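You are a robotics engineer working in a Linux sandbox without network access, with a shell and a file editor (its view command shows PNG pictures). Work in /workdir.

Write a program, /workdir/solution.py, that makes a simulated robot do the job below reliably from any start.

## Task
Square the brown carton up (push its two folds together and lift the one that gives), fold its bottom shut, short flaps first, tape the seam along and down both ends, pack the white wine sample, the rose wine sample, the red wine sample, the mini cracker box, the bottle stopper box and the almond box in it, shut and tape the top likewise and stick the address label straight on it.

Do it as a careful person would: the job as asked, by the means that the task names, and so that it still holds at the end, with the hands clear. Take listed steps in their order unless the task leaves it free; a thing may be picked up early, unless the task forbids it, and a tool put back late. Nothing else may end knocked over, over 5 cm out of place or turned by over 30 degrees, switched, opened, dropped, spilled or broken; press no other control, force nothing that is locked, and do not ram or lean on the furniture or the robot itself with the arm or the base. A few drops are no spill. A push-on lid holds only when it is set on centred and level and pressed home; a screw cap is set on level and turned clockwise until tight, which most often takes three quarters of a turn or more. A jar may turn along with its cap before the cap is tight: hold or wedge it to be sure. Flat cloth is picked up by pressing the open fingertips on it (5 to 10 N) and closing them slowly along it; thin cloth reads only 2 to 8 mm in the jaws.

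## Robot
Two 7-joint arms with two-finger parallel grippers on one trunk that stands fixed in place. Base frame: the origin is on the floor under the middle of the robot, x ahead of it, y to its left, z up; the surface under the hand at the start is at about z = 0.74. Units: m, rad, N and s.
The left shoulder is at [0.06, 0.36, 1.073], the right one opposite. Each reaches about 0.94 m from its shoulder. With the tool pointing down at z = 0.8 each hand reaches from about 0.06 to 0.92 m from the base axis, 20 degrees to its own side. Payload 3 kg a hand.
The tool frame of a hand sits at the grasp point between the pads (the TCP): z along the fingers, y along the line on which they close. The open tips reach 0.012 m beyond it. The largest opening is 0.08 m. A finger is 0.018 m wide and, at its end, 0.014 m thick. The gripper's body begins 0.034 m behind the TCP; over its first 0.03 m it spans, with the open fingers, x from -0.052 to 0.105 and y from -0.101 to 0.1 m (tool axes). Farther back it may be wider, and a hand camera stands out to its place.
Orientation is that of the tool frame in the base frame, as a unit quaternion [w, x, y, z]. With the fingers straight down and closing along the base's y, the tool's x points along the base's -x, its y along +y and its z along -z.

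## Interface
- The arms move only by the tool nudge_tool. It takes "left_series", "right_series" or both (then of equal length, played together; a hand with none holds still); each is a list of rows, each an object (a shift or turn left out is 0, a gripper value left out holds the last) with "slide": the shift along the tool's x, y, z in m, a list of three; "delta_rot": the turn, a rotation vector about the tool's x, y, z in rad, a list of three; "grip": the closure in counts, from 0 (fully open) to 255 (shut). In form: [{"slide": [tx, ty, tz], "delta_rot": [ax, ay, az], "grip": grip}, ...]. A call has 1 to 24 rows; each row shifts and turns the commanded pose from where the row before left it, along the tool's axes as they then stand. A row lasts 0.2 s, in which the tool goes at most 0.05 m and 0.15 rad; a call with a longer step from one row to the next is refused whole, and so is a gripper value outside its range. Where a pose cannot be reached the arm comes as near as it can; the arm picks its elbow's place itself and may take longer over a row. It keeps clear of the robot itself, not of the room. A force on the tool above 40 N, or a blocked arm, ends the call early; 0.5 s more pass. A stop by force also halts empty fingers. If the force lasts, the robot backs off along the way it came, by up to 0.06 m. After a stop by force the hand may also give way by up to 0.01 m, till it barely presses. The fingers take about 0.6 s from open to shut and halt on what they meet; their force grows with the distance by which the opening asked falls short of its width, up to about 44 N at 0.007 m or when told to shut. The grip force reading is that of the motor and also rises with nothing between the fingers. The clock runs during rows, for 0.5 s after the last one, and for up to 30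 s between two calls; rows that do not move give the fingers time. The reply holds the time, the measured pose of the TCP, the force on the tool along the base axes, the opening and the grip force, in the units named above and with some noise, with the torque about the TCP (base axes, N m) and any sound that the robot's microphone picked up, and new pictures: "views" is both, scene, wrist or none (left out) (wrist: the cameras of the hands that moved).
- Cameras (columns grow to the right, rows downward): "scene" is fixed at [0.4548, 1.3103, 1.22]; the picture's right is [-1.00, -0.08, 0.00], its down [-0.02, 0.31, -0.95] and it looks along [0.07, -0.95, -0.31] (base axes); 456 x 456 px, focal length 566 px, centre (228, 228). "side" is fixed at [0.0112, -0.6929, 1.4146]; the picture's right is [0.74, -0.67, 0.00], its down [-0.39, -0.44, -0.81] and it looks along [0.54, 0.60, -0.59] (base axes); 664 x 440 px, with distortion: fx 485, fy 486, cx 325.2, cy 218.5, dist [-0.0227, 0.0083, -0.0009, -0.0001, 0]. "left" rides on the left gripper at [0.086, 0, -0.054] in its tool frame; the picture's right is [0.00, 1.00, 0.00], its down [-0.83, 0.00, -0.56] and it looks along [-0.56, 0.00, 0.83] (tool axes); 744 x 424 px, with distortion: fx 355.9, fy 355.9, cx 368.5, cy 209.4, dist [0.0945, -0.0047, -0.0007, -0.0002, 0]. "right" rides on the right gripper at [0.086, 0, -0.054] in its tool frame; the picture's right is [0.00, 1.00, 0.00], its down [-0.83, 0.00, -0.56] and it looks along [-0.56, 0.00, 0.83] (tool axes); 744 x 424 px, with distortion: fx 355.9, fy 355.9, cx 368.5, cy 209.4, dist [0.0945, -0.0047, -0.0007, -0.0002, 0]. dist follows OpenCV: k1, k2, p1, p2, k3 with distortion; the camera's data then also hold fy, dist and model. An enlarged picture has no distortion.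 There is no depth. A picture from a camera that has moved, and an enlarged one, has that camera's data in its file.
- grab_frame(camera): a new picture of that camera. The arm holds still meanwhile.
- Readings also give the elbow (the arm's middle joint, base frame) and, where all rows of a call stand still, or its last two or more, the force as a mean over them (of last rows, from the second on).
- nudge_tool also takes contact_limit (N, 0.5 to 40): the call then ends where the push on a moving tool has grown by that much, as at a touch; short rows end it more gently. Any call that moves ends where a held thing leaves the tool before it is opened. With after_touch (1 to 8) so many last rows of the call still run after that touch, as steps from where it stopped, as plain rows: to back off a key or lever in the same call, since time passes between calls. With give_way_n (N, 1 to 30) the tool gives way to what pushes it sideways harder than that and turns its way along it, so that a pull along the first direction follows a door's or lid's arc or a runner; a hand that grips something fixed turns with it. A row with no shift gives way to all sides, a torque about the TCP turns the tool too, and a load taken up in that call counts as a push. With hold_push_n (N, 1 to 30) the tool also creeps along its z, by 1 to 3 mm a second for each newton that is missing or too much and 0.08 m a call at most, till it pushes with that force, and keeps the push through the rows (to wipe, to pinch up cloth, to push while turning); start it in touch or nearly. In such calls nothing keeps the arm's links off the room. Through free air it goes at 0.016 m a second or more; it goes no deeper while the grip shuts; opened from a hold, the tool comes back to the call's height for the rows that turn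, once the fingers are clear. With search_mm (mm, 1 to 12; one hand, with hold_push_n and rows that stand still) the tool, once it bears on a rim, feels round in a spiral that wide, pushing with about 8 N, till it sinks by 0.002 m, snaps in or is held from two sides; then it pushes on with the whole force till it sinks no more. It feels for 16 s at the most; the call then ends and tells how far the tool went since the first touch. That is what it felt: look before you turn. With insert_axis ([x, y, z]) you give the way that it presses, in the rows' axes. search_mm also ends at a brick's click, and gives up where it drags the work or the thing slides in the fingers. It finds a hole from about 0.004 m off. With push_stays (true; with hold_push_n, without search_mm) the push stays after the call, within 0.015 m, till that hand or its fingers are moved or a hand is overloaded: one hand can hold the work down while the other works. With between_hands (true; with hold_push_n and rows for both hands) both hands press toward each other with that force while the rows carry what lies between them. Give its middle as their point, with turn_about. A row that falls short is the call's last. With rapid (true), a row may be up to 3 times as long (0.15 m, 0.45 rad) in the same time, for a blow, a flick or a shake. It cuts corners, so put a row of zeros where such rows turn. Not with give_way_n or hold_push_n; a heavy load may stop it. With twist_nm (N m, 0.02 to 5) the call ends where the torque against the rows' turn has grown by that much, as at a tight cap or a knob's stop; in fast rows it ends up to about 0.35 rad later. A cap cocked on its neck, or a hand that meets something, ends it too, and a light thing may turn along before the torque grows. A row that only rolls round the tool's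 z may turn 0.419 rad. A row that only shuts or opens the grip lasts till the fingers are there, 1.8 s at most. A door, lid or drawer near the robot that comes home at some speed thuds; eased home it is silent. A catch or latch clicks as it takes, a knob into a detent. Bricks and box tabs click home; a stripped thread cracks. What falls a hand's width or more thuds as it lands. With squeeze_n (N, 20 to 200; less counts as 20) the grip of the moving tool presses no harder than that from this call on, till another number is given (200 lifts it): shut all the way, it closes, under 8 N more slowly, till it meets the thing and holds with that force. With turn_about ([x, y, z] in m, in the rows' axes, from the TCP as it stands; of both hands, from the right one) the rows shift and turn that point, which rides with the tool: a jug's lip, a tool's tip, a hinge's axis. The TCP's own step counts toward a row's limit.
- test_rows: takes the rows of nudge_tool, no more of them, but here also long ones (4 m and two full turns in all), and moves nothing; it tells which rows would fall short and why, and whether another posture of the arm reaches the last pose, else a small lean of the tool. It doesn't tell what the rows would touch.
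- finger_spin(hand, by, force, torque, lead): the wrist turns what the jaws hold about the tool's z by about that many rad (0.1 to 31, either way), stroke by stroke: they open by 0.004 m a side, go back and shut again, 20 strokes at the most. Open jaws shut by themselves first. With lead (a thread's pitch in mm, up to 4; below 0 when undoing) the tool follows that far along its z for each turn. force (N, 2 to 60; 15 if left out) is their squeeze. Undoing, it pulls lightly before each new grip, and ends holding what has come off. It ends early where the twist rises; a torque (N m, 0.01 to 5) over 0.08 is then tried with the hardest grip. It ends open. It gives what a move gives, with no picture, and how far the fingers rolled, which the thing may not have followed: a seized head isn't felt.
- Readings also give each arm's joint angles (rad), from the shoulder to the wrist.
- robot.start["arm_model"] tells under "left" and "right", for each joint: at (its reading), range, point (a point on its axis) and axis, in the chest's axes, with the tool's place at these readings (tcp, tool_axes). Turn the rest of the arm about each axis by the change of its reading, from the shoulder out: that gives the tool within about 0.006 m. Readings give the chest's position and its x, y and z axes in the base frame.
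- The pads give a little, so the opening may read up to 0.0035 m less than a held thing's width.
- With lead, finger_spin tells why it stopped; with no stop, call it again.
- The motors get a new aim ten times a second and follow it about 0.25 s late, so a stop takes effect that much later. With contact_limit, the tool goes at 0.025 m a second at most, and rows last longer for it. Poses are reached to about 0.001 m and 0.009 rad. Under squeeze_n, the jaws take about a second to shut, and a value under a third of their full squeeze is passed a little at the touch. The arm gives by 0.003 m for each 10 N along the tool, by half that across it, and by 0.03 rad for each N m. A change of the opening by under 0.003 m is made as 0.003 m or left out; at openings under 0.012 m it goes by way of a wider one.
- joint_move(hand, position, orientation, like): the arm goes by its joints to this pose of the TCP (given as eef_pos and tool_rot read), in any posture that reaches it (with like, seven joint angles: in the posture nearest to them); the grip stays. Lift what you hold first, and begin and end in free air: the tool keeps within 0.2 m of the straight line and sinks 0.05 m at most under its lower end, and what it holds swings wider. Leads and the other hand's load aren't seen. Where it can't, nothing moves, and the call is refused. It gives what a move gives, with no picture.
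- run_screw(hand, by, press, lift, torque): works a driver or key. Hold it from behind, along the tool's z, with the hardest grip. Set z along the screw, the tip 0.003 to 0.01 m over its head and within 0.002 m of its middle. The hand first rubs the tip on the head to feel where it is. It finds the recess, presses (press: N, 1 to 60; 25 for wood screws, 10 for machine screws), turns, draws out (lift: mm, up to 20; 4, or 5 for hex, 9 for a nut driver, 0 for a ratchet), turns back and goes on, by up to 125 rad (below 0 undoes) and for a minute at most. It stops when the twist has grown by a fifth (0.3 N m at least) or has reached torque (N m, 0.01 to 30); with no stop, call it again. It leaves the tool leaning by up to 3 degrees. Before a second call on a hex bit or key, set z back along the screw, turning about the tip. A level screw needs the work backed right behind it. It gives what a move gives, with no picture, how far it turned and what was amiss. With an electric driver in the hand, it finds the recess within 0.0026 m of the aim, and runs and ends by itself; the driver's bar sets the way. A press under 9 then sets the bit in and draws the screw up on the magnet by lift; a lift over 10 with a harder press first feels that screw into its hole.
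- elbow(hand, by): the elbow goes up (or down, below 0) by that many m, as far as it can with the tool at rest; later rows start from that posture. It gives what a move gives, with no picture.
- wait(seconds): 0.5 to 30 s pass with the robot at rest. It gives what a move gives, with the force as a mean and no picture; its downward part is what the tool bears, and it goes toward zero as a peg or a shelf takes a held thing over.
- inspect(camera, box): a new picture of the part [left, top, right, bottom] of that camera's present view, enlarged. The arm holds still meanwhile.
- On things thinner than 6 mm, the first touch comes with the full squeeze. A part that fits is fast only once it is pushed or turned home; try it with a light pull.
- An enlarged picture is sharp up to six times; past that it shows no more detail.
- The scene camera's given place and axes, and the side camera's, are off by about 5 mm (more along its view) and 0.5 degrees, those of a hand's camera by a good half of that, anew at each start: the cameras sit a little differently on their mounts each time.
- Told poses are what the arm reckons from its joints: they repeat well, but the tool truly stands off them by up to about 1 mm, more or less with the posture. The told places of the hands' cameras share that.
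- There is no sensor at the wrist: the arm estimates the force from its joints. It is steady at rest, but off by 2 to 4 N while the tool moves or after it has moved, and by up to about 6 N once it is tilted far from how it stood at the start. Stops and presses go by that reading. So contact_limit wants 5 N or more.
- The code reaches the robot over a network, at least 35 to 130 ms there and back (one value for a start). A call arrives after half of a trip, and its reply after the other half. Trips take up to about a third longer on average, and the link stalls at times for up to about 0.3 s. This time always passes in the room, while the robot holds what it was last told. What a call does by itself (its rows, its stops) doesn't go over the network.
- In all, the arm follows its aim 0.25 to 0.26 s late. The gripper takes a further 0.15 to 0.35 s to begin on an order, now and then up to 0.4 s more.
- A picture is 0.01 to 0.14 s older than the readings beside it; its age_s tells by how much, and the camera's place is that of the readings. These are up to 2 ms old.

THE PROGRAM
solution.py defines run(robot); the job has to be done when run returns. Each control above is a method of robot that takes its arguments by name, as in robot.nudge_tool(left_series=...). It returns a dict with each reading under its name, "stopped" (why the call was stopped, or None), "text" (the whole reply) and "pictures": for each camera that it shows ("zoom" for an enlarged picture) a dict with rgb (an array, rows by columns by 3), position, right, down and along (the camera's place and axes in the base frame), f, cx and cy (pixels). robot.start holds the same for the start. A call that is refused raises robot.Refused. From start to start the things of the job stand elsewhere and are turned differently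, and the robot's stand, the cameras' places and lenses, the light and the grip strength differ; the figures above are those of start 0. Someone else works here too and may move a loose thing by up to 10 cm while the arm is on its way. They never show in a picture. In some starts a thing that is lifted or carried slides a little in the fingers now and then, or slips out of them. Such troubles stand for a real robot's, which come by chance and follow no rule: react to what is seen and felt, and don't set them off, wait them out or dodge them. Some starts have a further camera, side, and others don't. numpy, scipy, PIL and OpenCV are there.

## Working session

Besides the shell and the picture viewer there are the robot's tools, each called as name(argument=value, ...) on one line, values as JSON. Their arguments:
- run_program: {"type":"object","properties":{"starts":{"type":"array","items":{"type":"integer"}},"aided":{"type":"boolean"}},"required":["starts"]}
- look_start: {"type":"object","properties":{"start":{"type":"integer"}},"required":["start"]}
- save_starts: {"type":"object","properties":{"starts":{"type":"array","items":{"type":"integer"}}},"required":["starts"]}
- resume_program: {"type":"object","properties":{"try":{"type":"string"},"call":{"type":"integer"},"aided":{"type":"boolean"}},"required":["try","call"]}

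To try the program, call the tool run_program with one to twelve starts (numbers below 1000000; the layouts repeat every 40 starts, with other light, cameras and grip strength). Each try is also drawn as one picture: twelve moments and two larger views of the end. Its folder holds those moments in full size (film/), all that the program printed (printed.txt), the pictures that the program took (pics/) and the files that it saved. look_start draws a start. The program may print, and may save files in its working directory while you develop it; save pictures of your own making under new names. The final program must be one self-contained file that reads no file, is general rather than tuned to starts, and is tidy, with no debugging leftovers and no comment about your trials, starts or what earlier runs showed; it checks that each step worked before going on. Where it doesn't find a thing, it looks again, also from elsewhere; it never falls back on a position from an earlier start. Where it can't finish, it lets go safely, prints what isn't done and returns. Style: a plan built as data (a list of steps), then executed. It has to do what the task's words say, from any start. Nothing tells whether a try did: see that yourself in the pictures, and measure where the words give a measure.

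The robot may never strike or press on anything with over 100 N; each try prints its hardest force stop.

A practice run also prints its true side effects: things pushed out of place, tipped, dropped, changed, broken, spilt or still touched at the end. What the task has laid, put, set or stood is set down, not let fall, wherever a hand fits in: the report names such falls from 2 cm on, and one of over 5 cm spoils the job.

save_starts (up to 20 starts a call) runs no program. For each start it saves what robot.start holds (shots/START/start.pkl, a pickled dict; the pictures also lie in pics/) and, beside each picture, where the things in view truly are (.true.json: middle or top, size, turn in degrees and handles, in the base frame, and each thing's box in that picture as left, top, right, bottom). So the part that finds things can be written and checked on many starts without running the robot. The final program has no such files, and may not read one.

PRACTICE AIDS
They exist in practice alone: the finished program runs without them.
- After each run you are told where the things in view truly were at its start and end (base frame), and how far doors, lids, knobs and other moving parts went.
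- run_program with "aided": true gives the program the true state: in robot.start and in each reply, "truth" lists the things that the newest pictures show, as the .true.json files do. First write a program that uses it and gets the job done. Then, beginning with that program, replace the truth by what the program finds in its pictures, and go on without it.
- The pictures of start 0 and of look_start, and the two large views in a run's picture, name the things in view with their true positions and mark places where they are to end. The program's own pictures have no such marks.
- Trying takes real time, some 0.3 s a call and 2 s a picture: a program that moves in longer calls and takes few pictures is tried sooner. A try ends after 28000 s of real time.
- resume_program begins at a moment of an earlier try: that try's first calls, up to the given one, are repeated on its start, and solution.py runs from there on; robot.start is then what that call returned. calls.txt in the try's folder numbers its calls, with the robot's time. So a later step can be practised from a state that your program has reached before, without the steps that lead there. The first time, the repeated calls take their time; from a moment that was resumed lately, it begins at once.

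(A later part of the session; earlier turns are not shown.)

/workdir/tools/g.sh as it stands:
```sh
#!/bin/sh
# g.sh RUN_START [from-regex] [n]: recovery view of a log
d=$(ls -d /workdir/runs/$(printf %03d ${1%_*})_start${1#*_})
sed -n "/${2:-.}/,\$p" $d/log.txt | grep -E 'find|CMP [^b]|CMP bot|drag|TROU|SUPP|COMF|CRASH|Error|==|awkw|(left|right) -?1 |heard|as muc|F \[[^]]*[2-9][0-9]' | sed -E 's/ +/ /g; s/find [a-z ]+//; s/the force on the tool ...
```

```bash
cd /workdir && sh tools/sum.sh 105 2>&1 | head -80
```

```text
=== 101 NOTE flaps 0.2 0.1 L5 NOTE felt -0.5 L4 NOTE wall 6 w0.4 snap Tok/ok##... Tok/ok##... IN whi 94,-23,25 y1 t0 | ros -99,-23,25 y0 t0 | red 59,-22,25 y1 t0 | min -60,-22,24 y0 t0 | bot 1,-20,19 y0 t0 | alm 0,-21,50 y0 t0 
  !826 (left hand): the arm was blocked (hand on something outside) @fold_flaps,fold_three_flaps,fold_short_flaps,sweep 
  !894 (left hand): the arm was blocked (hand on something outside) @fold_flaps,fold_three_flaps,fold_short_flaps,sweep SUPPRESSED the right hand fell short by 0.145 m and 0.00 rad NOTE flaps 0.1 0.2 L4 NOTE felt -1.2 L4 NOTE wall 6 w0.4 snap Tok/ok##### Tok/ok##### LABEL [ 1. -46. 2.] yaw 1.7 tilt 0 DONE
=== 103 NOTE flaps 0.2 0.1 L4 NOTE felt -0.3 L4 NOTE wall 3 w0.0 snap Tok/ok#.... Tok/ok##... IN whi 97,-22,25 y0 t0 | ros -97,-22,25 y0 t0 | red 61,-22,25 y0 t0 | min -58,-22,24 y0 t0 | bot 2,-22,20 y0 t0 | alm 1,-21,51 y0 t0 NOTE flaps 0.1 0.2 L5 NOTE felt -1.8 L4 NOTE wall 5 w0.0 snap Tok/ok##### Tok/ok##### LABEL [ 4. -43. 2.] yaw 1.3 tilt 0 DONE
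=== 104 NOTE flaps 0.2 0.2 L4 NOTE felt -0.7 L3 NOTE wall 6 w0.7 snap Tok/ok##... Tok/ok#.... IN whi 97,-21,25 y0 t0 | ros -98,-20,25 y0 t0 | red 60,-22,25 y0 t0 | min -59,-21,24 y0 t0 | bot 2,-20,20 y0 t0 | alm 0,-20,51 y0 t0 NOTE flaps 0.1 0.2 L3 NOTE felt 0.1 L4 NOTE wall 6 w0.7 snap Tok/ok##### Tok/ok##### LABEL [ 2. -43. 2.] yaw 1.2 tilt 0 DONE
=== 105 NOTE flaps 0.2 0.2 L2 NOTE felt 1.3 L4 NOTE wall 6 w0.0 snap Tok/ok#.... Tok/ok##... IN whi 96,-22,25 y0 t0 | ros -98,-20,25 y0 t0 | red 60,-21,25 y0 t0 | min -59,-21,24 y0 t0 | bot 2,-22,19 y0 t0 | alm 0,-21,50 y0 t0 NOTE flaps 0.4 0.2 L2 NOTE felt 1.1 L4 NOTE wall 6 w0.0 snap Tok/ok##### Tok/ok##### LABEL [ 2. -42. 2.] yaw 1.0 tilt 0 DONE
=== 106 NOTE flaps 0.2 0.2 L4 NOTE felt -0.5 L4 NOTE wall 5 w1.0 snap Tok/ok#.... Tok/ok##... 
  !584 (left hand): the held thing left the tool @pack,put_in,carry IN whi 96,-22,25 y0 t0 | ros -97,-21,25 y0 t0 | red 60,-19,25 y0 t0 | min -58,-21,24 y0 t0 | bot 2,-18,19 y0 t0 | alm 0,-20,50 y0 t0 NOTE flaps 0.1 0.2 
  !881 (right hand): the held thing left the tool @tape_seam,fetch_gun,carry L4 NOTE felt -0.7 L6 NOTE wall 8 w1.0 snap Tok/ok##### Tok/ok##### LABEL [ 5. -46. 2.] yaw -0.4 tilt 0 DONE
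=== 107 
  !128 the red wine sample was not caught @make_room,clear_items,take NOTE flaps 0.2 0.2 L3 NOTE felt -0.3 L3 NOTE wall 4 w0.0 snap Tok/ok##... Tok/ok#.... IN whi 96,-23,25 y0 t0 | ros -98,-21,25 y0 t0 | red 61,-22,25 y0 t0 | min -58,-20,24 y0 t0 | bot 1,-23,19 y0 t0 | alm 0,-21,50 y0 t0 NOTE flaps 0.2 0.2 h-73.0 h-75.0 
  !1124 the tape gun has slid in the hand @tape_seam L2 NOTE felt 0.4 L3 NOTE wall 4 w0.0 snap Tok/ok##### Tok/ok##### LABEL [ 2. -42. 2.] yaw 0.1 tilt 0 DONE
=== 109 NOTE flaps 0.1 0.2 L2 NOTE felt 0.8 L4 NOTE wall 5 w0.0 snap Tok/ok#.... Tok/ok#.... IN whi 97,-21,25 y0 t0 | ros -99,-19,25 y0 t0 | red 61,-19,25 y0 t0 | min -60,-19,24 y0 t0 | bot 2,-18,20 y0 t0 | alm 0,-19,51 y0 t0 NOTE flaps 0.1 0.1 L3 NOTE felt -0.0 L4 NOTE wall 5 w0.0 snap Tok/ok##### Tok/ok##### LABEL [ 3. -43. 2.] yaw 0.3 tilt 0 DONE
=== 3 NOTE flaps 0.2 0.3 L3 NOTE felt 0.1 L3 NOTE wall 5 w1.0 snap Tok/ok#.... Tok/ok#.... IN whi 97,-24,25 y0 t0 | ros -97,-22,25 y0 t0 | red 61,-22,25 y0 t0 | min -58,-21,24 y0 t0 | bot 3,-21,19 y0 t0 | alm 0,-20,50 y0 t0 NOTE flaps 0.2 0.2 L3 NOTE felt 1.2 L4 NOTE wall 8 w1.0 snap Tok/ok##### Tok/ok##### LABEL [ 1. -43. 2.] yaw 1.4 tilt 0 DONE
=== 88 NOTE flaps 0.2 0.2 L12 L11 L9 L9 L2 NOTE felt -4.4 L3 NOTE wall 8 w1.0 snap Tok/ok#.... Tok/ok#.... IN whi 97,-18,25 y2 t0 | ros -98,-20,25 y0 t0 | red 60,-17,25 y2 t0 | min -59,-19,24 y0 t0 | bot 1,-18,19 y0 t0 | alm 0,-18,50 y0 t0 NOTE flaps 0.1 0.1 L13 L12 L11 L10 L1 NOTE felt -4.1 L4 NOTE wall 7 w1.0 snap Tok/ok##### Tok/ok##### LABEL [ 2. -44. 2.] yaw 0.6 tilt 0 DONE
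=== 89 NOTE flaps 0.2 0.2 L1 NOTE felt 1.3 L4 NOTE wall 4 w0.1 snap Tok/ok#.... Tok/ok##... IN whi 96,-21,25 y0 t0 | ros -99,-23,25 y0 t0 | red 60,-20,25 y0 t0 | min -59,-20,24 y0 t0 | bot 1,-22,20 y0 t0 | alm 0,-20,51 y0 t0 NOTE flaps 0.1 0.2 L2 NOTE felt 1.3 L5 NOTE wall 6 w0.1 snap Tok/ok##### Tok/ok##### LABEL [ -1. -43. 2.] yaw 0.3 tilt 0 DONE
=== 92 NOTE flaps 0.3 0.3 L2 NOTE felt 0.6 L4 NOTE wall 5 w0.0 snap Tok/ok#.... Tok/ok##... IN whi 95,-20,25 y0 t0 | ros -100,-21,25 y0 t0 | red 59,-19,25 y0 t0 | min -61,-18,24 y0 t0 | bot 1,-22,20 y0 t0 | alm -1,-20,51 y0 t0 NOTE flaps 0.2 0.1 L2 NOTE felt 0.7 L5 NOTE wall 6 w0.0 snap Tok/ok##### Tok/ok##### LABEL [ 3. -42. 2.] yaw -0.7 tilt 0 DONE
=== 98 NOTE flaps 0.2 0.3 L3 NOTE felt 0.1 L3 NOTE wall 5 w0.9 snap Tok/ok#.... Tok/ok#.... IN whi 98,-21,25 y0 t0 | ros -98,-21,25 y0 t0 | red 61,-19,25 y0 t0 | min -59,-18,24 y0 t0 | bot 3,-22,19 y0 t0 | alm 0,-20,50 y0 t0 NOTE flaps 0.1 0.1 L5 NOTE felt -0.8 L5 NOTE wall 7 w0.8 snap Tok/ok##### Tok/ok##### LABEL [ 1. -44. 2.] yaw 0.2 tilt 0 DONE
```

```bash
cd /workdir && python3 tools/tl.py 105; sh tools/g.sh 105_101 'fold2|trouble|blocked' 60 | cut -c1-220
```

```text
RIP 105_103 B n11 felt -0.3 w0.0 boxerr 1 F0 6 F1 [1 1] e1 0 F2 [1 8] moved 3 h  -0.0 [-5.7 0.2 1.1 0.5 0.1] 0.92 [ 0. -
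RIP 105_105 B n11 felt 1.3 w0.0 boxerr 0 F0 7 F1 [ 0 -8] e1 1 F2 [ 0 -1] moved 2 h  2.2 [-3.8 -0.2 1.5 -0.2 0.4] 0.87 [2. 0
RIP 105_106 B n11 felt -0.5 w1.0 boxerr 0 F0 3 F1 [ 1 -3] e1 0 F2 [0 3] moved 4 h  0.5 [-5.1 -0.5 1.3 1.2 0.1] 0.93 [ 0. -
RIP 105_109 B n11 felt 0.8 w0.0 boxerr 1 F0 6 F1 [ 1 -7] e1 1 F2 [ 2 -1] moved 3 h  -1.0 [-8.5 2. 1.6 1.8 0.2] 0.94 [ 2. -1
RIP 105_3 B n11 felt 0.1 w1.0 boxerr -1 F0 4 F1 [ 2 -1] e1 -1 F2 [-1  2] moved 2 h  -0.5 [-5.1 -0.8 0.2 1. 0.3] 0.89 [ 1. -
RIP 105_88 B n11 felt -4.4 w1.0 boxerr 1 F0 2 F1 [ 0 -2] e1 -1 F2 [3 0] moved 2 h  1.7 [-4.3 0.8 2.1 0.2 -0.5] 0.89 [-0. -
RIP 105_89 B n11 felt 1.3 w0.1 boxerr 0 F0 6 F1 [ 1 -6] e1 0 F2 [ 0 -5] moved 3 h  2.0 [-2.5 1.5 0.9 0.1 0.2] 0.89 [ 3. -0
RIP 105_92 B n11 felt 0.6 w0.0 boxerr 2 F0 7 F1 [ 2 -4] e1 0 F2 [1 2] moved 3 h  0.5 [-3.2 0.5 0.4 0.1 -0.2] 0.95 [ 1. -
RIP 105_98 B n11 felt 0.1 w0.9 boxerr 0 F0 4 F1 [ 1 -2] e1 1 F2 [-1  0] moved 3 h  0.7 [-4.6 0. 1.3 1.3 0. ] 0.95 [ 2. -1.
RIP 105_101 B n12 felt -0.5 w0.4 boxerr -1 F0 4 F1 [ 1 -4] e1 0 F2 [-1  2] moved 3 h  0.7 [-3.6 0.4 -0. -0.2 0.5] 0.83 [-0. -
RIP 105_104 B n12 felt -0.7 w0.7 boxerr 0 F0 7 F1 [4 0] e1 1 F2 [2 6] moved 1 h  -0.8 [-5.3 0.9 -0. 0.7 -0.8] 0.87 [ 1. 
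RIP 105_107 B n12 felt -0.3 w0.0 boxerr 0 F0 7 F1 [ 0 -6] e1 1 F2 [3 3] moved 2 h  -0.5 [-7.6 -1.2 1. 1.3 0.2] 0.85 [ 1. 0
RIP 105_101 T n15 felt -1.2 w0.4 boxerr 0 F0 4 F1 [ 0 -4] e1 0 F2 [-2  2] moved 2 h  -0.0 [-5.2 1.4 1.2 0.1 -0.7] 0.83 [-1. 
RIP 105_103 T n15 felt -1.8 w0.0 boxerr 0 F0 6 F1 [2 1] e1 0 F2 [2 9] moved 2 h  -1.0 [-6.1 0.1 1. 0.2 -0.3] 0.92 [-1. -
RIP 105_104 T n15 felt 0.1 w0.7 boxerr 0 F0 6 F1 [1 0] e1 1 F2 [2 5] moved 1 h  1.0 [-3.3 0.6 0.1 -0.5 -0.2] 0.88 [ 1. 
RIP 105_105 T n15 felt 1.1 w0.0 boxerr 1 F0 7 F1 [ 0 -7] e1 1 F2 [ 2 -2] moved 2 h  2.2 [-2.3 0.1 0.5 -1.1 -0.1] 0.83 [2. 0
RIP 105_106 T n15 felt -0.7 w1.0 boxerr 0 F0 3 F1 [ 1 -3] e1 1 F2 [-1  5] moved 1 h  1.2 [-3.4 0.4 1.2 0.8 -0.1] 0.91 [ 1. -
RIP 105_107 T n15 felt 0.4 w0.0 boxerr -1 F0 7 F1 [ 1 -3] e1 0 F2 [2 2] moved 2 h  1.2 [-4.9 -1.3 1.2 1. 0.1] 0.93 [ 1. -0
RIP 105_109 T n15 felt -0.0 w0.0 boxerr 1 F0 7 F1 [ 2 -8] e1 0 F2 [2 0] moved 1 h  -1.8 [-8.6 1.7 1. 1.3 0.2] 0.89 [ 1. -1
RIP 105_3 T n15 felt 1.2 w1.0 boxerr -1 F0 4 F1 [ 2 -3] e1 0 F2 [ 0 -2] moved 2 h  2.0 [-4.1 0.1 2.2 1.4 0.1] 0.91 [ 2. -1
RIP 105_88 T n15 felt -4.1 w1.0 boxerr 0 F0 2 F1 [ 0 -3] e1 1 F2 [ 3 -2] moved 1 h  -0.0 [-3.6 1.2 0.2 0.7 -0.8] 0.88 [ 0. 
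RIP 105_89 T n15 felt 1.3 w0.1 boxerr 1 F0 5 F1 [ 0 -5] e1 0 F2 [ 0 -1] moved 2 h  0.5 [-5. 1.7 1. 0.7 0.1] 0.91 [ 2. -0. 
RIP 105_92 T n15 felt 0.7 w0.0 boxerr 2 F0 7 F1 [ 0 -2] e1 1 F2 [1 3] moved 3 h  1.5 [-2.9 0.3 0.9 0.1 -0.1] 0.93 [ 1. -
RIP 105_98 T n15 felt -0.8 w0.8 boxerr 1 F0 4 F1 [ 3 -3] e1 0 F2 [-1  2] moved 1 h  0.7 [-4.6 -0.1 1.3 0.6 0. ] 0.92 [-0. -
```

```bash
cd /workdir && cat src/i_flaps.py; cat tools/g.sh; cat tools/l.sh
```

```text
# ---------------------------------------------------------------- folding the flaps
# The box's length points away from the robot, its "across" to the robot's left.

STANDING, CREASED, SHUT = (0, 0, 0, 0), (75, 50, 75, 50), (90, 90, 90, 90)
FOLD_STATES = STANDING, (72, 0, 72, 0), (75, 50, 75, 0), (75, 0, 75, 50), CREASED, SHUT


def short_flap_pose(box, hand, angle):
    """An open hand whose inner finger has folded the short flap at its end to an angle."""
    end, camera = (1 if hand == far_hand(box) else -1), SIDE[far_hand(box)]
    lever = np.interp(angle, [0, 40], [0.06, 0.05])
    inward = lever * sin(angle) - 0.002 * cos(angle) - np.interp(angle, [80, 110], [0.054, 0.042])
    height = lever * cos(angle) + 0.002 * sin(angle) - 0.004 + TIP
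    return box.at(end * (LENGTH / 2 - inward), -0.0265 * camera, height), aimed(-UP, camera * box.across)


def edge_pose(box, hand, angle, press, lean=15):
    """An open hand with both fingertips on the edge of the long flap at its side, folded to an angle."""
    outward = SIDE[hand] * box.across
    rotation = leaning(outward, lean, outward)
    edge = box.at(0, SIDE[hand] * (WIDTH / 2 - FLAP * sin(angle)), FLAP * cos(angle) + 0.00175 * sin(angle) - press)
    return edge - TIP * rotation[:, 2], rotation


def folding_stage(box):
    return Stage([(hand, OPEN, [short_flap_pose(box, hand, angle) for angle in (-15, 40, 122)]) for hand in HANDS],
                 [place_balls(box)])


def fold_short_flaps(rig, box):
    """Folds both short flaps well past level and holds them there, so that they stay nearly shut."""
    far = far_hand(box)

    def sweep(first, last):
        rig.follow({hand: [short_flap_pose(box, hand, a) for a in span(first, last, 8)] for hand in HANDS},
                   pressing=True)

    for hand in (OTHER[far], far):
        ready = short_flap_pose(box, hand, -15)
        above = moved(ready, 0.05 * UP)
        aside = moved(above, 0.08 * UP + 0.15 * SIDE[hand] * box.across - 0.05 * box.along * (hand == far))
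        rig.swing(hand, aside, above, ready, short_flap_pose(box, hand, 122))
        rig.move(hand, above, ready)
    sweep(-15, 122)
    rig.wait(5)
    sweep(122, 50)
    rig.follow({hand: [(at_height(rig.aim[hand][0], box.middle[2] + 0.115), rig.aim[hand][1])] for hand in HANDS})


def crease_long_flap(job, hand, midway=None):
    """Folds a long flap flat, and holds it there so that it stays half shut."""
    rig, box = job.rig, job.box

    def pressed(angle):
        return edge_pose(box, hand, angle, 0.0045, np.interp(angle, [0, 35, 60], [15, 30, 15]) if midway else 15)

    rig.move(hand, edge_pose(box, hand, 0, -0.05), edge_pose(box, hand, 0, -0.012))
    rig.move(hand, pressed(0), pace=0.002, pressing=True)
    rig.move(hand, *map(pressed, span(0, 35, 4)), pressing=True)
    job.creased.add(hand)
    if midway:
        midway()
    rig.move(hand, *map(pressed, span(35, 86, 5)), pressing=True)
    rig.wait(4)
    rig.move(hand, *(edge_pose(box, hand, a, np.interp(a, [30, 86], [-0.005, 0.002])) for a in span(86, 30, 7)))
    rig.move(hand, moved(rig.aim[hand], 0.06 * UP + 0.1 * SIDE[hand] * box.across), watch_pose(hand, box))


def fold_three_flaps(job):
    """Short flaps first; one hand holds them down till the first long flap is over them."""
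    rig, holder = job.rig, far_hand(job.box)
    folder = OTHER[holder]
    fold_short_flaps(rig, job.box)
    rig.shift(folder, 0.3 * SIDE[folder] * job.box.across + 0.08 * UP)
    rig.swing(folder, watch_pose(folder, job.box), *(edge_pose(job.box, folder, angle, 0) for angle in (0, 88)))
    job.eyes.box([folder], (72, 0, 72, 0))
    box = job.box
    hold = box.at(0, 0.05 * SIDE[holder], TIP - 0.004), aimed(-UP, SIDE[holder] * box.across)

    def let_go():
        rig.shift(holder, 0.03 * UP, pace=0.01)
        rig.shift(holder, 0.085 * UP)
        rig.move(holder, watch_pose(holder, box))

    rig.move(holder, moved(hold, 0.11 * UP), moved(hold, 0.05 * UP))
    rig.move(holder, hold, pace=0.005, pressing=True)
    crease_long_flap(job, folder, midway=let_go)


def fold_flaps(job):
    rig, eyes = job.rig, job.eyes
    rig.grip({LEFT: OPEN, RIGHT: OPEN})
    for _ in range(4):
        eyes.box(HANDS, *FOLD_STATES)
        left_to_do = set(HANDS) - job.creased or eyes.upright_flaps()
        if not left_to_do:
            return
        if job.creased:
            crease_long_flap(job, min(left_to_do))
        else:
            centre_box(job)
            fold_three_flaps(job)
    raise Trouble("a long flap stands up again")
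#!/bin/sh
# g.sh RUN_START [from-regex] [n]: recovery view of a log
d=$(ls -d /workdir/runs/$(printf %03d ${1%_*})_start${1#*_})
sed -n "/${2:-.}/,\$p" $d/log.txt | grep -E 'find|CMP [^b]|CMP bot|drag|TROU|SUPP|COMF|CRASH|Error|==|awkw|(left|right) -?1 |heard|as muc|F \[[^]]*[2-9][0-9]' | sed -E 's/ +/ /g; s/find [a-z ]+//; s/the force on the tool//; s/row .*changed by.*/T/; s/ (wine sample|box)//g' | awk '/^\. -?[0-9]/{printf "%s/%s ",substr($2,2),substr($3,2); next}{print}' | cut -c1-${W:-150} | head -${3:-40}
#!/bin/sh
# l.sh RUN_START t0 t1 [hand-regex]: all log lines between two robot times
d=$(ls -d /workdir/runs/$(printf %03d ${1%_*})_start${1#*_}); awk -v a=$2 -v b=$3 '{t=substr($0,2)+0; if ($0 ~ /^[ .][0-9]/) on=(t>=a && t<=b); if (on) print}' $d/log.txt | grep -vE "${4:-^$}" | sed -E 's/; the comma.*//; s/the held thing left the tool/LEFT/; s/the force on the tool//; s/ +/ /g; s/\[ /[/g' | cut -c1-${W:-140}
```

```bash
cd /workdir && sh tools/l.sh 105_101 780 1060 | cut -c1-200 | head -120
```

```text
.785.1 l [0.646 0.302 0.976] e [1 -1 -1] 0.01 F [1 1 -2] w0.041 
.788.3 l [0.609 0.15 0.98 ] e [0 0 0] 0.01 F [0 1 -2] w0.041 
.790.6 l [0.609 0.15 0.88 ] e [0 0 0] 0.01 F [0 -1 0] w0.041 
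.794.8 l [0.608 0.149 0.81 ] e [0 -1 0] 0.01 F [1 -1 0] w0.041 
 796.7 l [0.609 0.149 0.802] e [0 -1 7] 0.01 F [0 -1 1] w0.041 row 7 (left hand): changed by as much
.797.6 l [0.608 0.15 0.802] e [-1 1 0] 0.00 F [0 -3 0] w0.053 
.798.8 l [0.608 0.15 0.826] e [-1 1 -1] 0.00 F [0 -1 -3] w0.053 
.800.9 l [0.61 0.151 1.04 ] e [1 1 0] 0.01 F [-1 -1 -3] w0.053 
 inbox almond box 1.08
 IN whi 94,-23,25 y1 t0 | ros -99,-23,25 y0 t0 | red 59,-22,25 y1 t0 | min -60,-22,24 y0 t0 | bot 1,-20,19 y0 t0 | alm 0,-21,50 y0 t0
== fold2 801 18:52
.803.1 l [0.609 0.15 1.04 ] e [0 0 0] 0.00 F [-1 -2 -3] w0.080 
.803.1 r [0.563 -0.106 1.12 ] e [0 0 0] 0.00 F [-1 -1 0] w0.080 
 804.8 l [0.665 0.44 1.12 ] jm [-0.26 0.22 0.06 1.64 0.23 1.38 -2.02] 
 carton [0.6117 0.1723 -11.5621 -0.1261 0.1266 0.9255 -0.02 2.859 ] 363 0.92 [0. 0.]
 CMP box [0.612 0.172] -12 err [-1 0] -0.0 l-1 r0 f-2 b0 w90 z0.843
 808.8 r [0.388 0.037 1.038] jm [-0.71 0.58 1.73 2.19 -0.64 1.14 -3.17] 
.810.5 r [0.419 0.186 0.909] e [1 1 1] 0.00 F [1 0 0] w0.080 
 COMFORT left -0.02
 813.2 l [0.776 0.266 1.038] jm [-0.59 0.97 1.23 1.26 -0.9 1.48 -1.25] 
.815.0 l [0.794 0.107 0.907] e [-1 -1 -1] 0.01 F [1 -1 0] w0.080 
.819.6 l [0.723 0.123 0.83 ] e [0 1 3] 0.01 F [-1 1 4] w0.080 
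.819.6 r [0.49 0.17 0.829] e [1 0 2] 0.01 F [1 0 4] w0.080 
 825.9 l [0.722 0.123 0.83 ] e [-19 4 -55] 0.01 F [-2 0 0] w0.080 row 2 (left hand): the arm was blocked (hand on something o
 825.9 r [0.492 0.169 0.83 ] e [20 -5 -55] 0.01 F [1 -2 3] w0.080 row 2 (left hand): the arm was blocked (hand on something o
TROUBLE stopped in row 2 (left hand): the arm was blocked (hand on something outside)
.828.1 l [0.722 0.122 0.86 ] e [0 -1 0] 0.00 F [0 -1 -2] w0.080 
.828.1 r [0.49 0.17 0.859] e [-1 0 -1] 0.00 F [1 0 -1] w0.080 
.829.6 l [0.72 0.124 1.06 ] e [0 1 0] 0.00 F [0 -1 -1] w0.080 
 833.2 l [0.42 0.46 1.14] jm [-0.25 -0.58 -0.02 2.46 -0.01 1.27 -0.26] 
.834.8 r [0.492 0.17 1.06 ] e [1 0 0] 0.00 F [0 -1 0] w0.080 
 839.6 r [0.42 -0.46 1.14] jm [-0.25 -0.59 -0.02 2.46 -0.01 1.27 -0.26] 
.840.3 l [0.42 0.46 1.14] e [0 0 0] 0.00 F [-1 -1 -1] w0.080 
.840.3 r [0.42 -0.46 1.14] e [0 0 0] 0.00 F [1 1 0] w0.080 
 843.5 l [0.665 0.437 1.12 ] jm [-0.23 0.23 0.03 1.64 0.23 1.39 -2.02] 
 845.4 r [0.558 -0.092 1.12 ] jm [0.26 -0.06 0.18 2.06 0.27 1. -1.07] 
 carton [0.6133 0.1732 -11.4039 0.0562 21.4756 0.8418 20.8325 1.3743] 367 0.78 [0. 0.]
 CMP box [0.613 0.173] -11 err [0 1] 0.1 l71 r70 f-2 b0 w90 z0.843
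 849.5 r [0.39 0.038 1.038] jm [-0.71 0.58 1.72 2.19 -0.64 1.14 -3.17] 
.851.2 r [0.42 0.185 0.908] e [0 0 -1] 0.00 F [1 0 2] w0.080 
 COMFORT left -0.04
 853.9 l [0.777 0.266 1.039] jm [-0.59 0.97 1.23 1.25 -0.9 1.48 -1.24] 
.855.6 l [0.795 0.11 0.908] e [-1 1 0] 0.00 F [0 -1 0] w0.080 
 859.8 l [0.724 0.124 0.851] e [-1 0 25] 0.00 F [0 0 -2] w0.080 row 16 (left hand): the arm was blocked (hand on something 
 859.8 r [0.492 0.171 0.85 ] e [1 0 24] 0.00 F [2 0 2] w0.080 row 16 (left hand): the arm was blocked (hand on something 
TROUBLE stopped in row 16 (left hand): the arm was blocked (hand on something outside)
.862.0 l [0.724 0.124 0.88 ] e [0 0 0] 0.00 F [0 -1 -3] w0.080 
.862.0 r [0.491 0.171 0.88 ] e [-1 0 0] 0.00 F [0 -1 0] w0.080 
.863.5 l [0.722 0.124 1.06 ] e [0 0 0] 0.00 F [0 1 -2] w0.080 
 867.1 l [0.42 0.46 1.14] jm [-0.26 -0.58 -0.01 2.45 -0. 1.27 -0.26] 
.868.6 r [0.491 0.171 1.06 ] e [0 0 0] 0.00 F [1 0 -1] w0.080 
 873.4 r [0.42 -0.46 1.14] jm [-0.26 -0.59 -0.01 2.46 -0. 1.27 -0.27] 
.874.2 l [0.42 0.46 1.14] e [0 0 0] 0.00 F [0 0 -2] w0.080 
.874.2 r [0.42 -0.46 1.14] e [0 0 0] 0.00 F [2 0 0] w0.080 
 877.3 l [0.666 0.438 1.12 ] jm [-0.22 0.23 0.02 1.63 0.24 1.39 -2.03] 
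 879.3 r [0.56 -0.091 1.12 ] jm [0.25 -0.05 0.19 2.05 0.26 1. -1.06] 
 carton [0.6133 0.1733 -11.1485 0.0224 72. 0.5901 72. 1.5426] 376 0.78 [0. 0.]
 CMP box [0.613 0.173] -11 err [0 1] 0.4 l71 r70 f-2 b0 w90 z0.843
 883.4 r [0.39 0.037 1.038] jm [-0.71 0.58 1.73 2.19 -0.64 1.14 -3.17] 
.885.1 r [0.42 0.184 0.908] e [0 0 -1] 0.00 F [1 -1 0] w0.080 
 COMFORT left -0.03
 887.8 l [0.776 0.266 1.038] jm [-0.59 0.97 1.23 1.25 -0.9 1.48 -1.24] 
.889.5 l [0.796 0.111 0.908] e [0 1 0] 0.00 F [0 0 -2] w0.080 
 893.7 l [0.725 0.124 0.852] e [0 0 25] 0.01 F [0 -1 0] w0.080 row 16 (left hand): the arm was blocked (hand on something 
 893.7 r [0.492 0.17 0.852] e [1 0 25] 0.00 F [0 0 2] w0.080 row 16 (left hand): the arm was blocked (hand on something 
TROUBLE stopped in row 16 (left hand): the arm was blocked (hand on something outside)
.895.9 l [0.725 0.124 0.881] e [0 0 -1] 0.00 F [-1 0 -2] w0.080 
.895.9 r [0.492 0.171 0.881] e [0 0 0] 0.00 F [1 -1 0] w0.080 
 896.8 r [0.492 0.171 0.915] e [0 0 -145] 0.00 F [1 -1 0] w0.080 
SUPPRESSED the right hand fell short by 0.145 m and 0.00 rad clear_hands rise move follow
 901.5 r [0.42 -0.46 1.14] jm [-0.26 -0.59 -0.01 2.46 -0. 1.27 -0.27] 
.903.0 l [0.722 0.125 1.06 ] e [0 0 0] 0.00 F [-1 -1 -2] w0.080 
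 906.5 l [0.42 0.46 1.14] jm [-0.26 -0.59 -0.01 2.46 -0.01 1.26 -0.26] 
.907.3 l [0.42 0.46 1.14] e [0 0 0] 0.00 F [0 -2 -3] w0.080 
.907.3 r [0.42 -0.46 1.14] e [0 0 0] 0.00 F [1 -1 1] w0.080 
 910.4 l [0.666 0.438 1.12 ] jm [-0.24 0.23 0.04 1.64 0.24 1.39 -2.02] 
 912.4 r [0.561 -0.092 1.12 ] jm [0.24 -0.05 0.19 2.05 0.27 1. -1.07] 
 carton [0.5769 0.0822 23.1779 -0.6949 72. -0.5037 72. -0.221 ] 432 0.86 [0. 0.]
 CMP box [0.577 0.082] 23 err [-1 1] 0.2 l70 r70 f-2 b-1 w90 z0.843
 915.1 l [0.47 0.331 1.12 ] jm [-0.04 -0.51 0.01 2.48 0.28 1.09 -1.31] 
 916.8 r [0.683 -0.167 1.12 ] jm [0.06 0.34 0.21 1.5 0.19 1.36 -1.77] 
 carton [0.5776 0.0825 22.9234 0.0175 21.7093 -0.8144 20.7532 -0.2789] 358 0.77 [0. 0.]
 CMP box [0.578 0.082] 23 err [0 1] -0.0 l70 r70 f-2 b-1 w90 z0.843
.918.0 l [0.471 0.331 1.12 ] e [0 0 0] 0.00 F [0 0 -1] w0.080 
.918.0 r [0.683 -0.166 1.12 ] e [0 0 0] 0.00 F [-1 1 0] w0.080 
 921.6 l [0.562 0.274 1.06 ] jm [-0.08 -0.06 -0.09 2.48 1.62 1.28 0.74] 
 926.1 r [0.704 -0.061 1.06 ] jm [0.05 0.77 0.13 1.29 1.21 1.67 1.06] 
.928.0 l [0.582 0.227 0.833] e [0 0 0] 0.01 F [0 -1 -2] w0.080 
.928.0 r [0.683 -0.015 0.832] e [-2 1 -1] 0.01 F [0 2 0] w0.080 
 933.3 l [0.645 0.231 0.833] e [0 6 0] 0.01 F [-5 10 0] w0.080 
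 933.3 r [0.664 0.028 0.834] e [3 -8 1] 0.01 F [-1 -13 2] w0.080 
.936.3 l [0.686 0.25 0.833] e [0 3 0] 0.01 F [-3 4 0] w0.080 
 936.3 r [0.652 0.049 0.834] e [0 -4 1] 0.00 F [-7 -8 -1] w0.080 
.938.0 l [0.691 0.278 0.833] e [-1 -1 0] 0.01 F [-1 -1 -1] w0.080 
.938.0 r [0.646 0.02 0.833] e [0 0 0] 0.00 F [-3 2 0] w0.080 
.940.1 l [0.698 0.319 1.082] e [0 1 -1] 0.00 F [-1 -2 -2] w0.080 
.940.1 r [0.638 -0.02 1.083] e [-2 -1 0] 0.01 F [-2 0 -2] w0.080 
 944.8 l [0.656 0.426 1.12 ] jm [-0.07 0.19 -0.13 1.7 0.27 1.36 -2.01] 
 948.3 r [0.563 -0.106 1.12 ] jm [0.11 -0.06 0.3 2.05 0.28 1.02 -1.13] 
 carton [0.6101 0.1606 -9.7839 0.0236 21.7093 0.1045 20.7532 0.8747] 376 0.78 [0. 0.]
 CMP box [0.61 0.161] -10 err [0 1] -0.0 l70 r70 f-2 b-1 w90 z0.843
 952.0 r [0.391 0.019 1.038] jm [-0.78 0.65 1.78 2.22 -0.7 1.18 -3.18] 
.953.7 r [0.416 0.167 0.908] e [-1 0 0] 0.00 F [-1 0 1] w0.080 
 COMFORT left 0.02
 956.8 l [0.771 0.258 1.038] jm [-0.59 0.96 1.23 1.28 -0.89 1.47 -1.2 ] 
.958.5 l [0.794 0.102 0.908] e [0 0 -1] 0.01 F [0 0 -1] w0.080 
.963.2 l [0.723 0.115 0.827] e [0 0 1] 0.01 F [-1 1 3] w0.080 
.963.2 r [0.489 0.155 0.827] e [0 0 1] 0.01 F [1 -1 4] w0.080 
.971.0 l [0.741 0.112 0.884] e [0 0 0] 0.01 F [-1 0 -3] w0.080 
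.971.0 r [0.47 0.158 0.885] e [0 0 0] 0.00 F [2 0 -2] w0.080 
.972.0 l [0.741 0.112 0.958] e [0 1 1] 0.00 F [0 0 -2] w0.080 
.972.0 r [0.471 0.157 0.958] e [1 0 0] 0.00 F [2 0 -2] w0.080 
.973.9 r [0.42 -0.138 1.038] e [-1 0 0] 0.01 F [1 1 1] w0.080 
 977.9 r [0.564 -0.106 1.12 ] jm [-0.04 -0.06 0.44 2.05 0.3 1.02 -1.14] 
 carton [0.61 0.164 -10.0695 -0.0706 72. 3.2382 72. 7.4371] 169 0.85 [0. 0.]
 CMP box [0.61 0.164] -10 err [0 4] -0.3 l72 r73 f-2 b-1 w90 z0.843
.979.8 l [0.619 0.213 0.901] e [0 0 0] 0.00 F [-1 -1 0] w0.080 
.982.3 l [0.619 0.213 0.852] e [1 0 1] 0.00 F [-1 1 3] w0.080 
.984.4 r [0.594 0.076 0.952] e [-1 0 -1] 0.01 F [-1 -1 1] w0.080 
 986.5 r [0.594 0.076 0.942] e [0 0 6] 0.00 F [-4 0 13] w0.080 
```

```bash
cd /workdir && ls runs/105_start101 runs/105_start101/film; cat runs/105_start101/printed.txt | cut -c1-400 | head -30; grep -n -i blocked runs/105_start101/calls.txt | cut -c1-500; grep -i blocked runs/105_start101/log.txt | cut -c1-400; grep -il "arm was blocked" runs/*/log.txt
```

```text
runs/105_start101:
calls.txt
film
film.png
log.txt
pics
printed.txt
solution.py
state_clear.pkl
state_end.pkl
state_flip.pkl
state_fold.pkl
state_fold2.pkl
state_gun.pkl
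state_gun2.pkl
state_label.pkl
state_look.pkl
state_pack0.pkl
state_pack1.pkl
state_pack2.pkl
state_pack3.pkl
state_pack4.pkl
state_pack5.pkl
state_press.pkl
state_room.pkl
state_square.pkl
state_stand.pkl
state_t1.pkl
state_t2.pkl
state_t3.pkl
state_tape.pkl
state_tape2.pkl
view001_look_l.pkl
view002_look_r.pkl
view003_look_l.pkl
view004_look_r.pkl
view005_look_l.pkl
view006_look_r.pkl
view007_look_l.pkl
view008_look_r.pkl
view009_room_l.pkl
view010_room_l.pkl
view011_room_l.pkl
view012_room_l.pkl
view013_room_l.pkl
view014_room_l.pkl
view015_room_l.pkl
view016_room_l.pkl
view017_room_l.pkl
view018_room_r.pkl
view019_room_r.pkl
view020_room_r.pkl
view021_square_l.pkl
view022_square_r.pkl
view023_square_l.pkl
view024_square_r.pkl
view025_square_l.pkl
view026_square_r.pkl
view027_fold_l.pkl
view028_fold_r.pkl
view029_fold_r.pkl
view030_fold_l.pkl
view031_fold_r.pkl
view032_fold_l.pkl
view033_fold_r.pkl
view034_fold_l.pkl
view035_fold_r.pkl
view036_tape_l.pkl
view037_tape_r.pkl
view038_tape_r.pkl
view039_tape_r.pkl
view040_tape_r.pkl
view041_tape_r.pkl
view042_tape_r.pkl
view043_tape_r.pkl
view044_tape_l.pkl
view045_tape_r.pkl
view046_tape_l.pkl
view047_tape_r.pkl
view048_flip_l.pkl
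view049_flip_r.pkl
view050_pack0_l.pkl
view051_pack0_l.pkl
view052_pack0_r.pkl
view053_pack0_l.pkl
view054_pack1_l.pkl
view055_pack1_l.pkl
view056_pack1_l.pkl
view057_pack1_l.pkl
view058_pack1_l.pkl
view059_pack1_l.pkl
view060_pack1_l.pkl
view061_pack1_l.pkl
view062_pack1_r.pkl
view063_pack1_l.pkl
view064_pack2_l.pkl
view065_pack2_r.pkl
view066_pack2_l.pkl
view067_pack2_r.pkl
view068_pack2_l.pkl
view069_pack2_l.pkl
view070_pack2_r.pkl
view071_pack2_l.pkl
view072_pack3_l.pkl
view073_pack3_l.pkl
view074_pack3_r.pkl
view075_pack3_l.pkl
view076_pack4_l.pkl
view077_pack4_l.pkl
view078_pack4_r.pkl
view079_pack4_l.pkl
view080_pack5_l.pkl
view081_pack5_l.pkl
view082_pack5_r.pkl
view083_pack5_l.pkl
view084_fold2_l.pkl
view085_fold2_r.pkl
view086_fold2_l.pkl
view087_fold2_r.pkl
view088_fold2_l.pkl
view089_fold2_r.pkl
view090_fold2_l.pkl
view091_fold2_r.pkl
view092_fold2_l.pkl
view093_fold2_r.pkl
view094_fold2_l.pkl
view095_fold2_r.pkl
view096_fold2_r.pkl
view097_fold2_l.pkl
view098_fold2_r.pkl
view099_fold2_l.pkl
view100_fold2_r.pkl
view101_fold2_l.pkl
view102_fold2_r.pkl
view103_tape2_l.pkl
view104_tape2_r.pkl
view105_tape2_r.pkl
view106_tape2_r.pkl
view107_tape2_r.pkl
view108_tape2_r.pkl
view109_tape2_r.pkl
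view110_tape2_r.pkl
view111_tape2_l.pkl
view112_tape2_r.pkl
view113_tape2_l.pkl
view114_tape2_r.pkl
view115_label_l.pkl
view116_label_r.pkl
view117_label_l.pkl
view118_label_r.pkl
view119_label_r.pkl
view120_label_l.pkl
view121_label_r.pkl
view122_press_l.pkl
view123_press_r.pkl
view124_press_l.pkl
view125_press_r.pkl

runs/105_start101/film:
00_0s.png
01_44s.png
02_84s.png
03_136s.png
04_199s.png
05_284s.png
06_402s.png
07_554s.png
08_731s.png
09_902s.png
10_1058s.png
11_1220s.png
fold the top shut: stopped in row 2 (left hand): the arm was blocked (hand on something outside); the commanded pose is now the measured one
fold the top shut: stopped in row 16 (left hand): the arm was blocked (hand on something outside); the commanded pose is now the measured one
fold the top shut: stopped in row 16 (left hand): the arm was blocked (hand on something outside); the commanded pose is now the measured one
 825.9 l [0.722 0.123 0.83 ] e [-19   4 -55] 0.01 F [-2  0  0] w0.080  row 2 (left hand): the arm was blocked (hand on something o
 825.9 r [0.492 0.169 0.83 ] e [ 20  -5 -55] 0.01 F [ 1 -2  3] w0.080  row 2 (left hand): the arm was blocked (hand on something o
TROUBLE stopped in row 2 (left hand): the arm was blocked (hand on something outside); the commanded pose is now the m @fold_flaps:1613 fold_three_flaps:1584 fold_short_flaps:1557 sweep:1546 follow:296
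 859.8 l [0.724 0.124 0.851] e [-1  0 25] 0.00 F [ 0  0 -2] w0.080  row 16 (left hand): the arm was blocked (hand on something 
 859.8 r [0.492 0.171 0.85 ] e [ 1  0 24] 0.00 F [2 0 2] w0.080  row 16 (left hand): the arm was blocked (hand on something 
TROUBLE stopped in row 16 (left hand): the arm was blocked (hand on something outside); the commanded pose is now the  @fold_flaps:1613 fold_three_flaps:1584 fold_short_flaps:1555 sweep:1546 follow:296
 893.7 l [0.725 0.124 0.852] e [ 0  0 25] 0.01 F [ 0 -1  0] w0.080  row 16 (left hand): the arm was blocked (hand on something 
 893.7 r [0.492 0.17  0.852] e [ 1  0 25] 0.00 F [0 0 2] w0.080  row 16 (left hand): the arm was blocked (hand on something 
TROUBLE stopped in row 16 (left hand): the arm was blocked (hand on something outside); the commanded pose is now the  @fold_flaps:1613 fold_three_flaps:1584 fold_short_flaps:1555 sweep:1546 follow:296
runs/008_start0/log.txt
runs/034_start7/log.txt
runs/043_start7/log.txt
runs/046_start7/log.txt
runs/072_start9/log.txt
runs/082_start8/log.txt
runs/090_start16/log.txt
runs/092_start23/log.txt
runs/105_start101/log.txt
```

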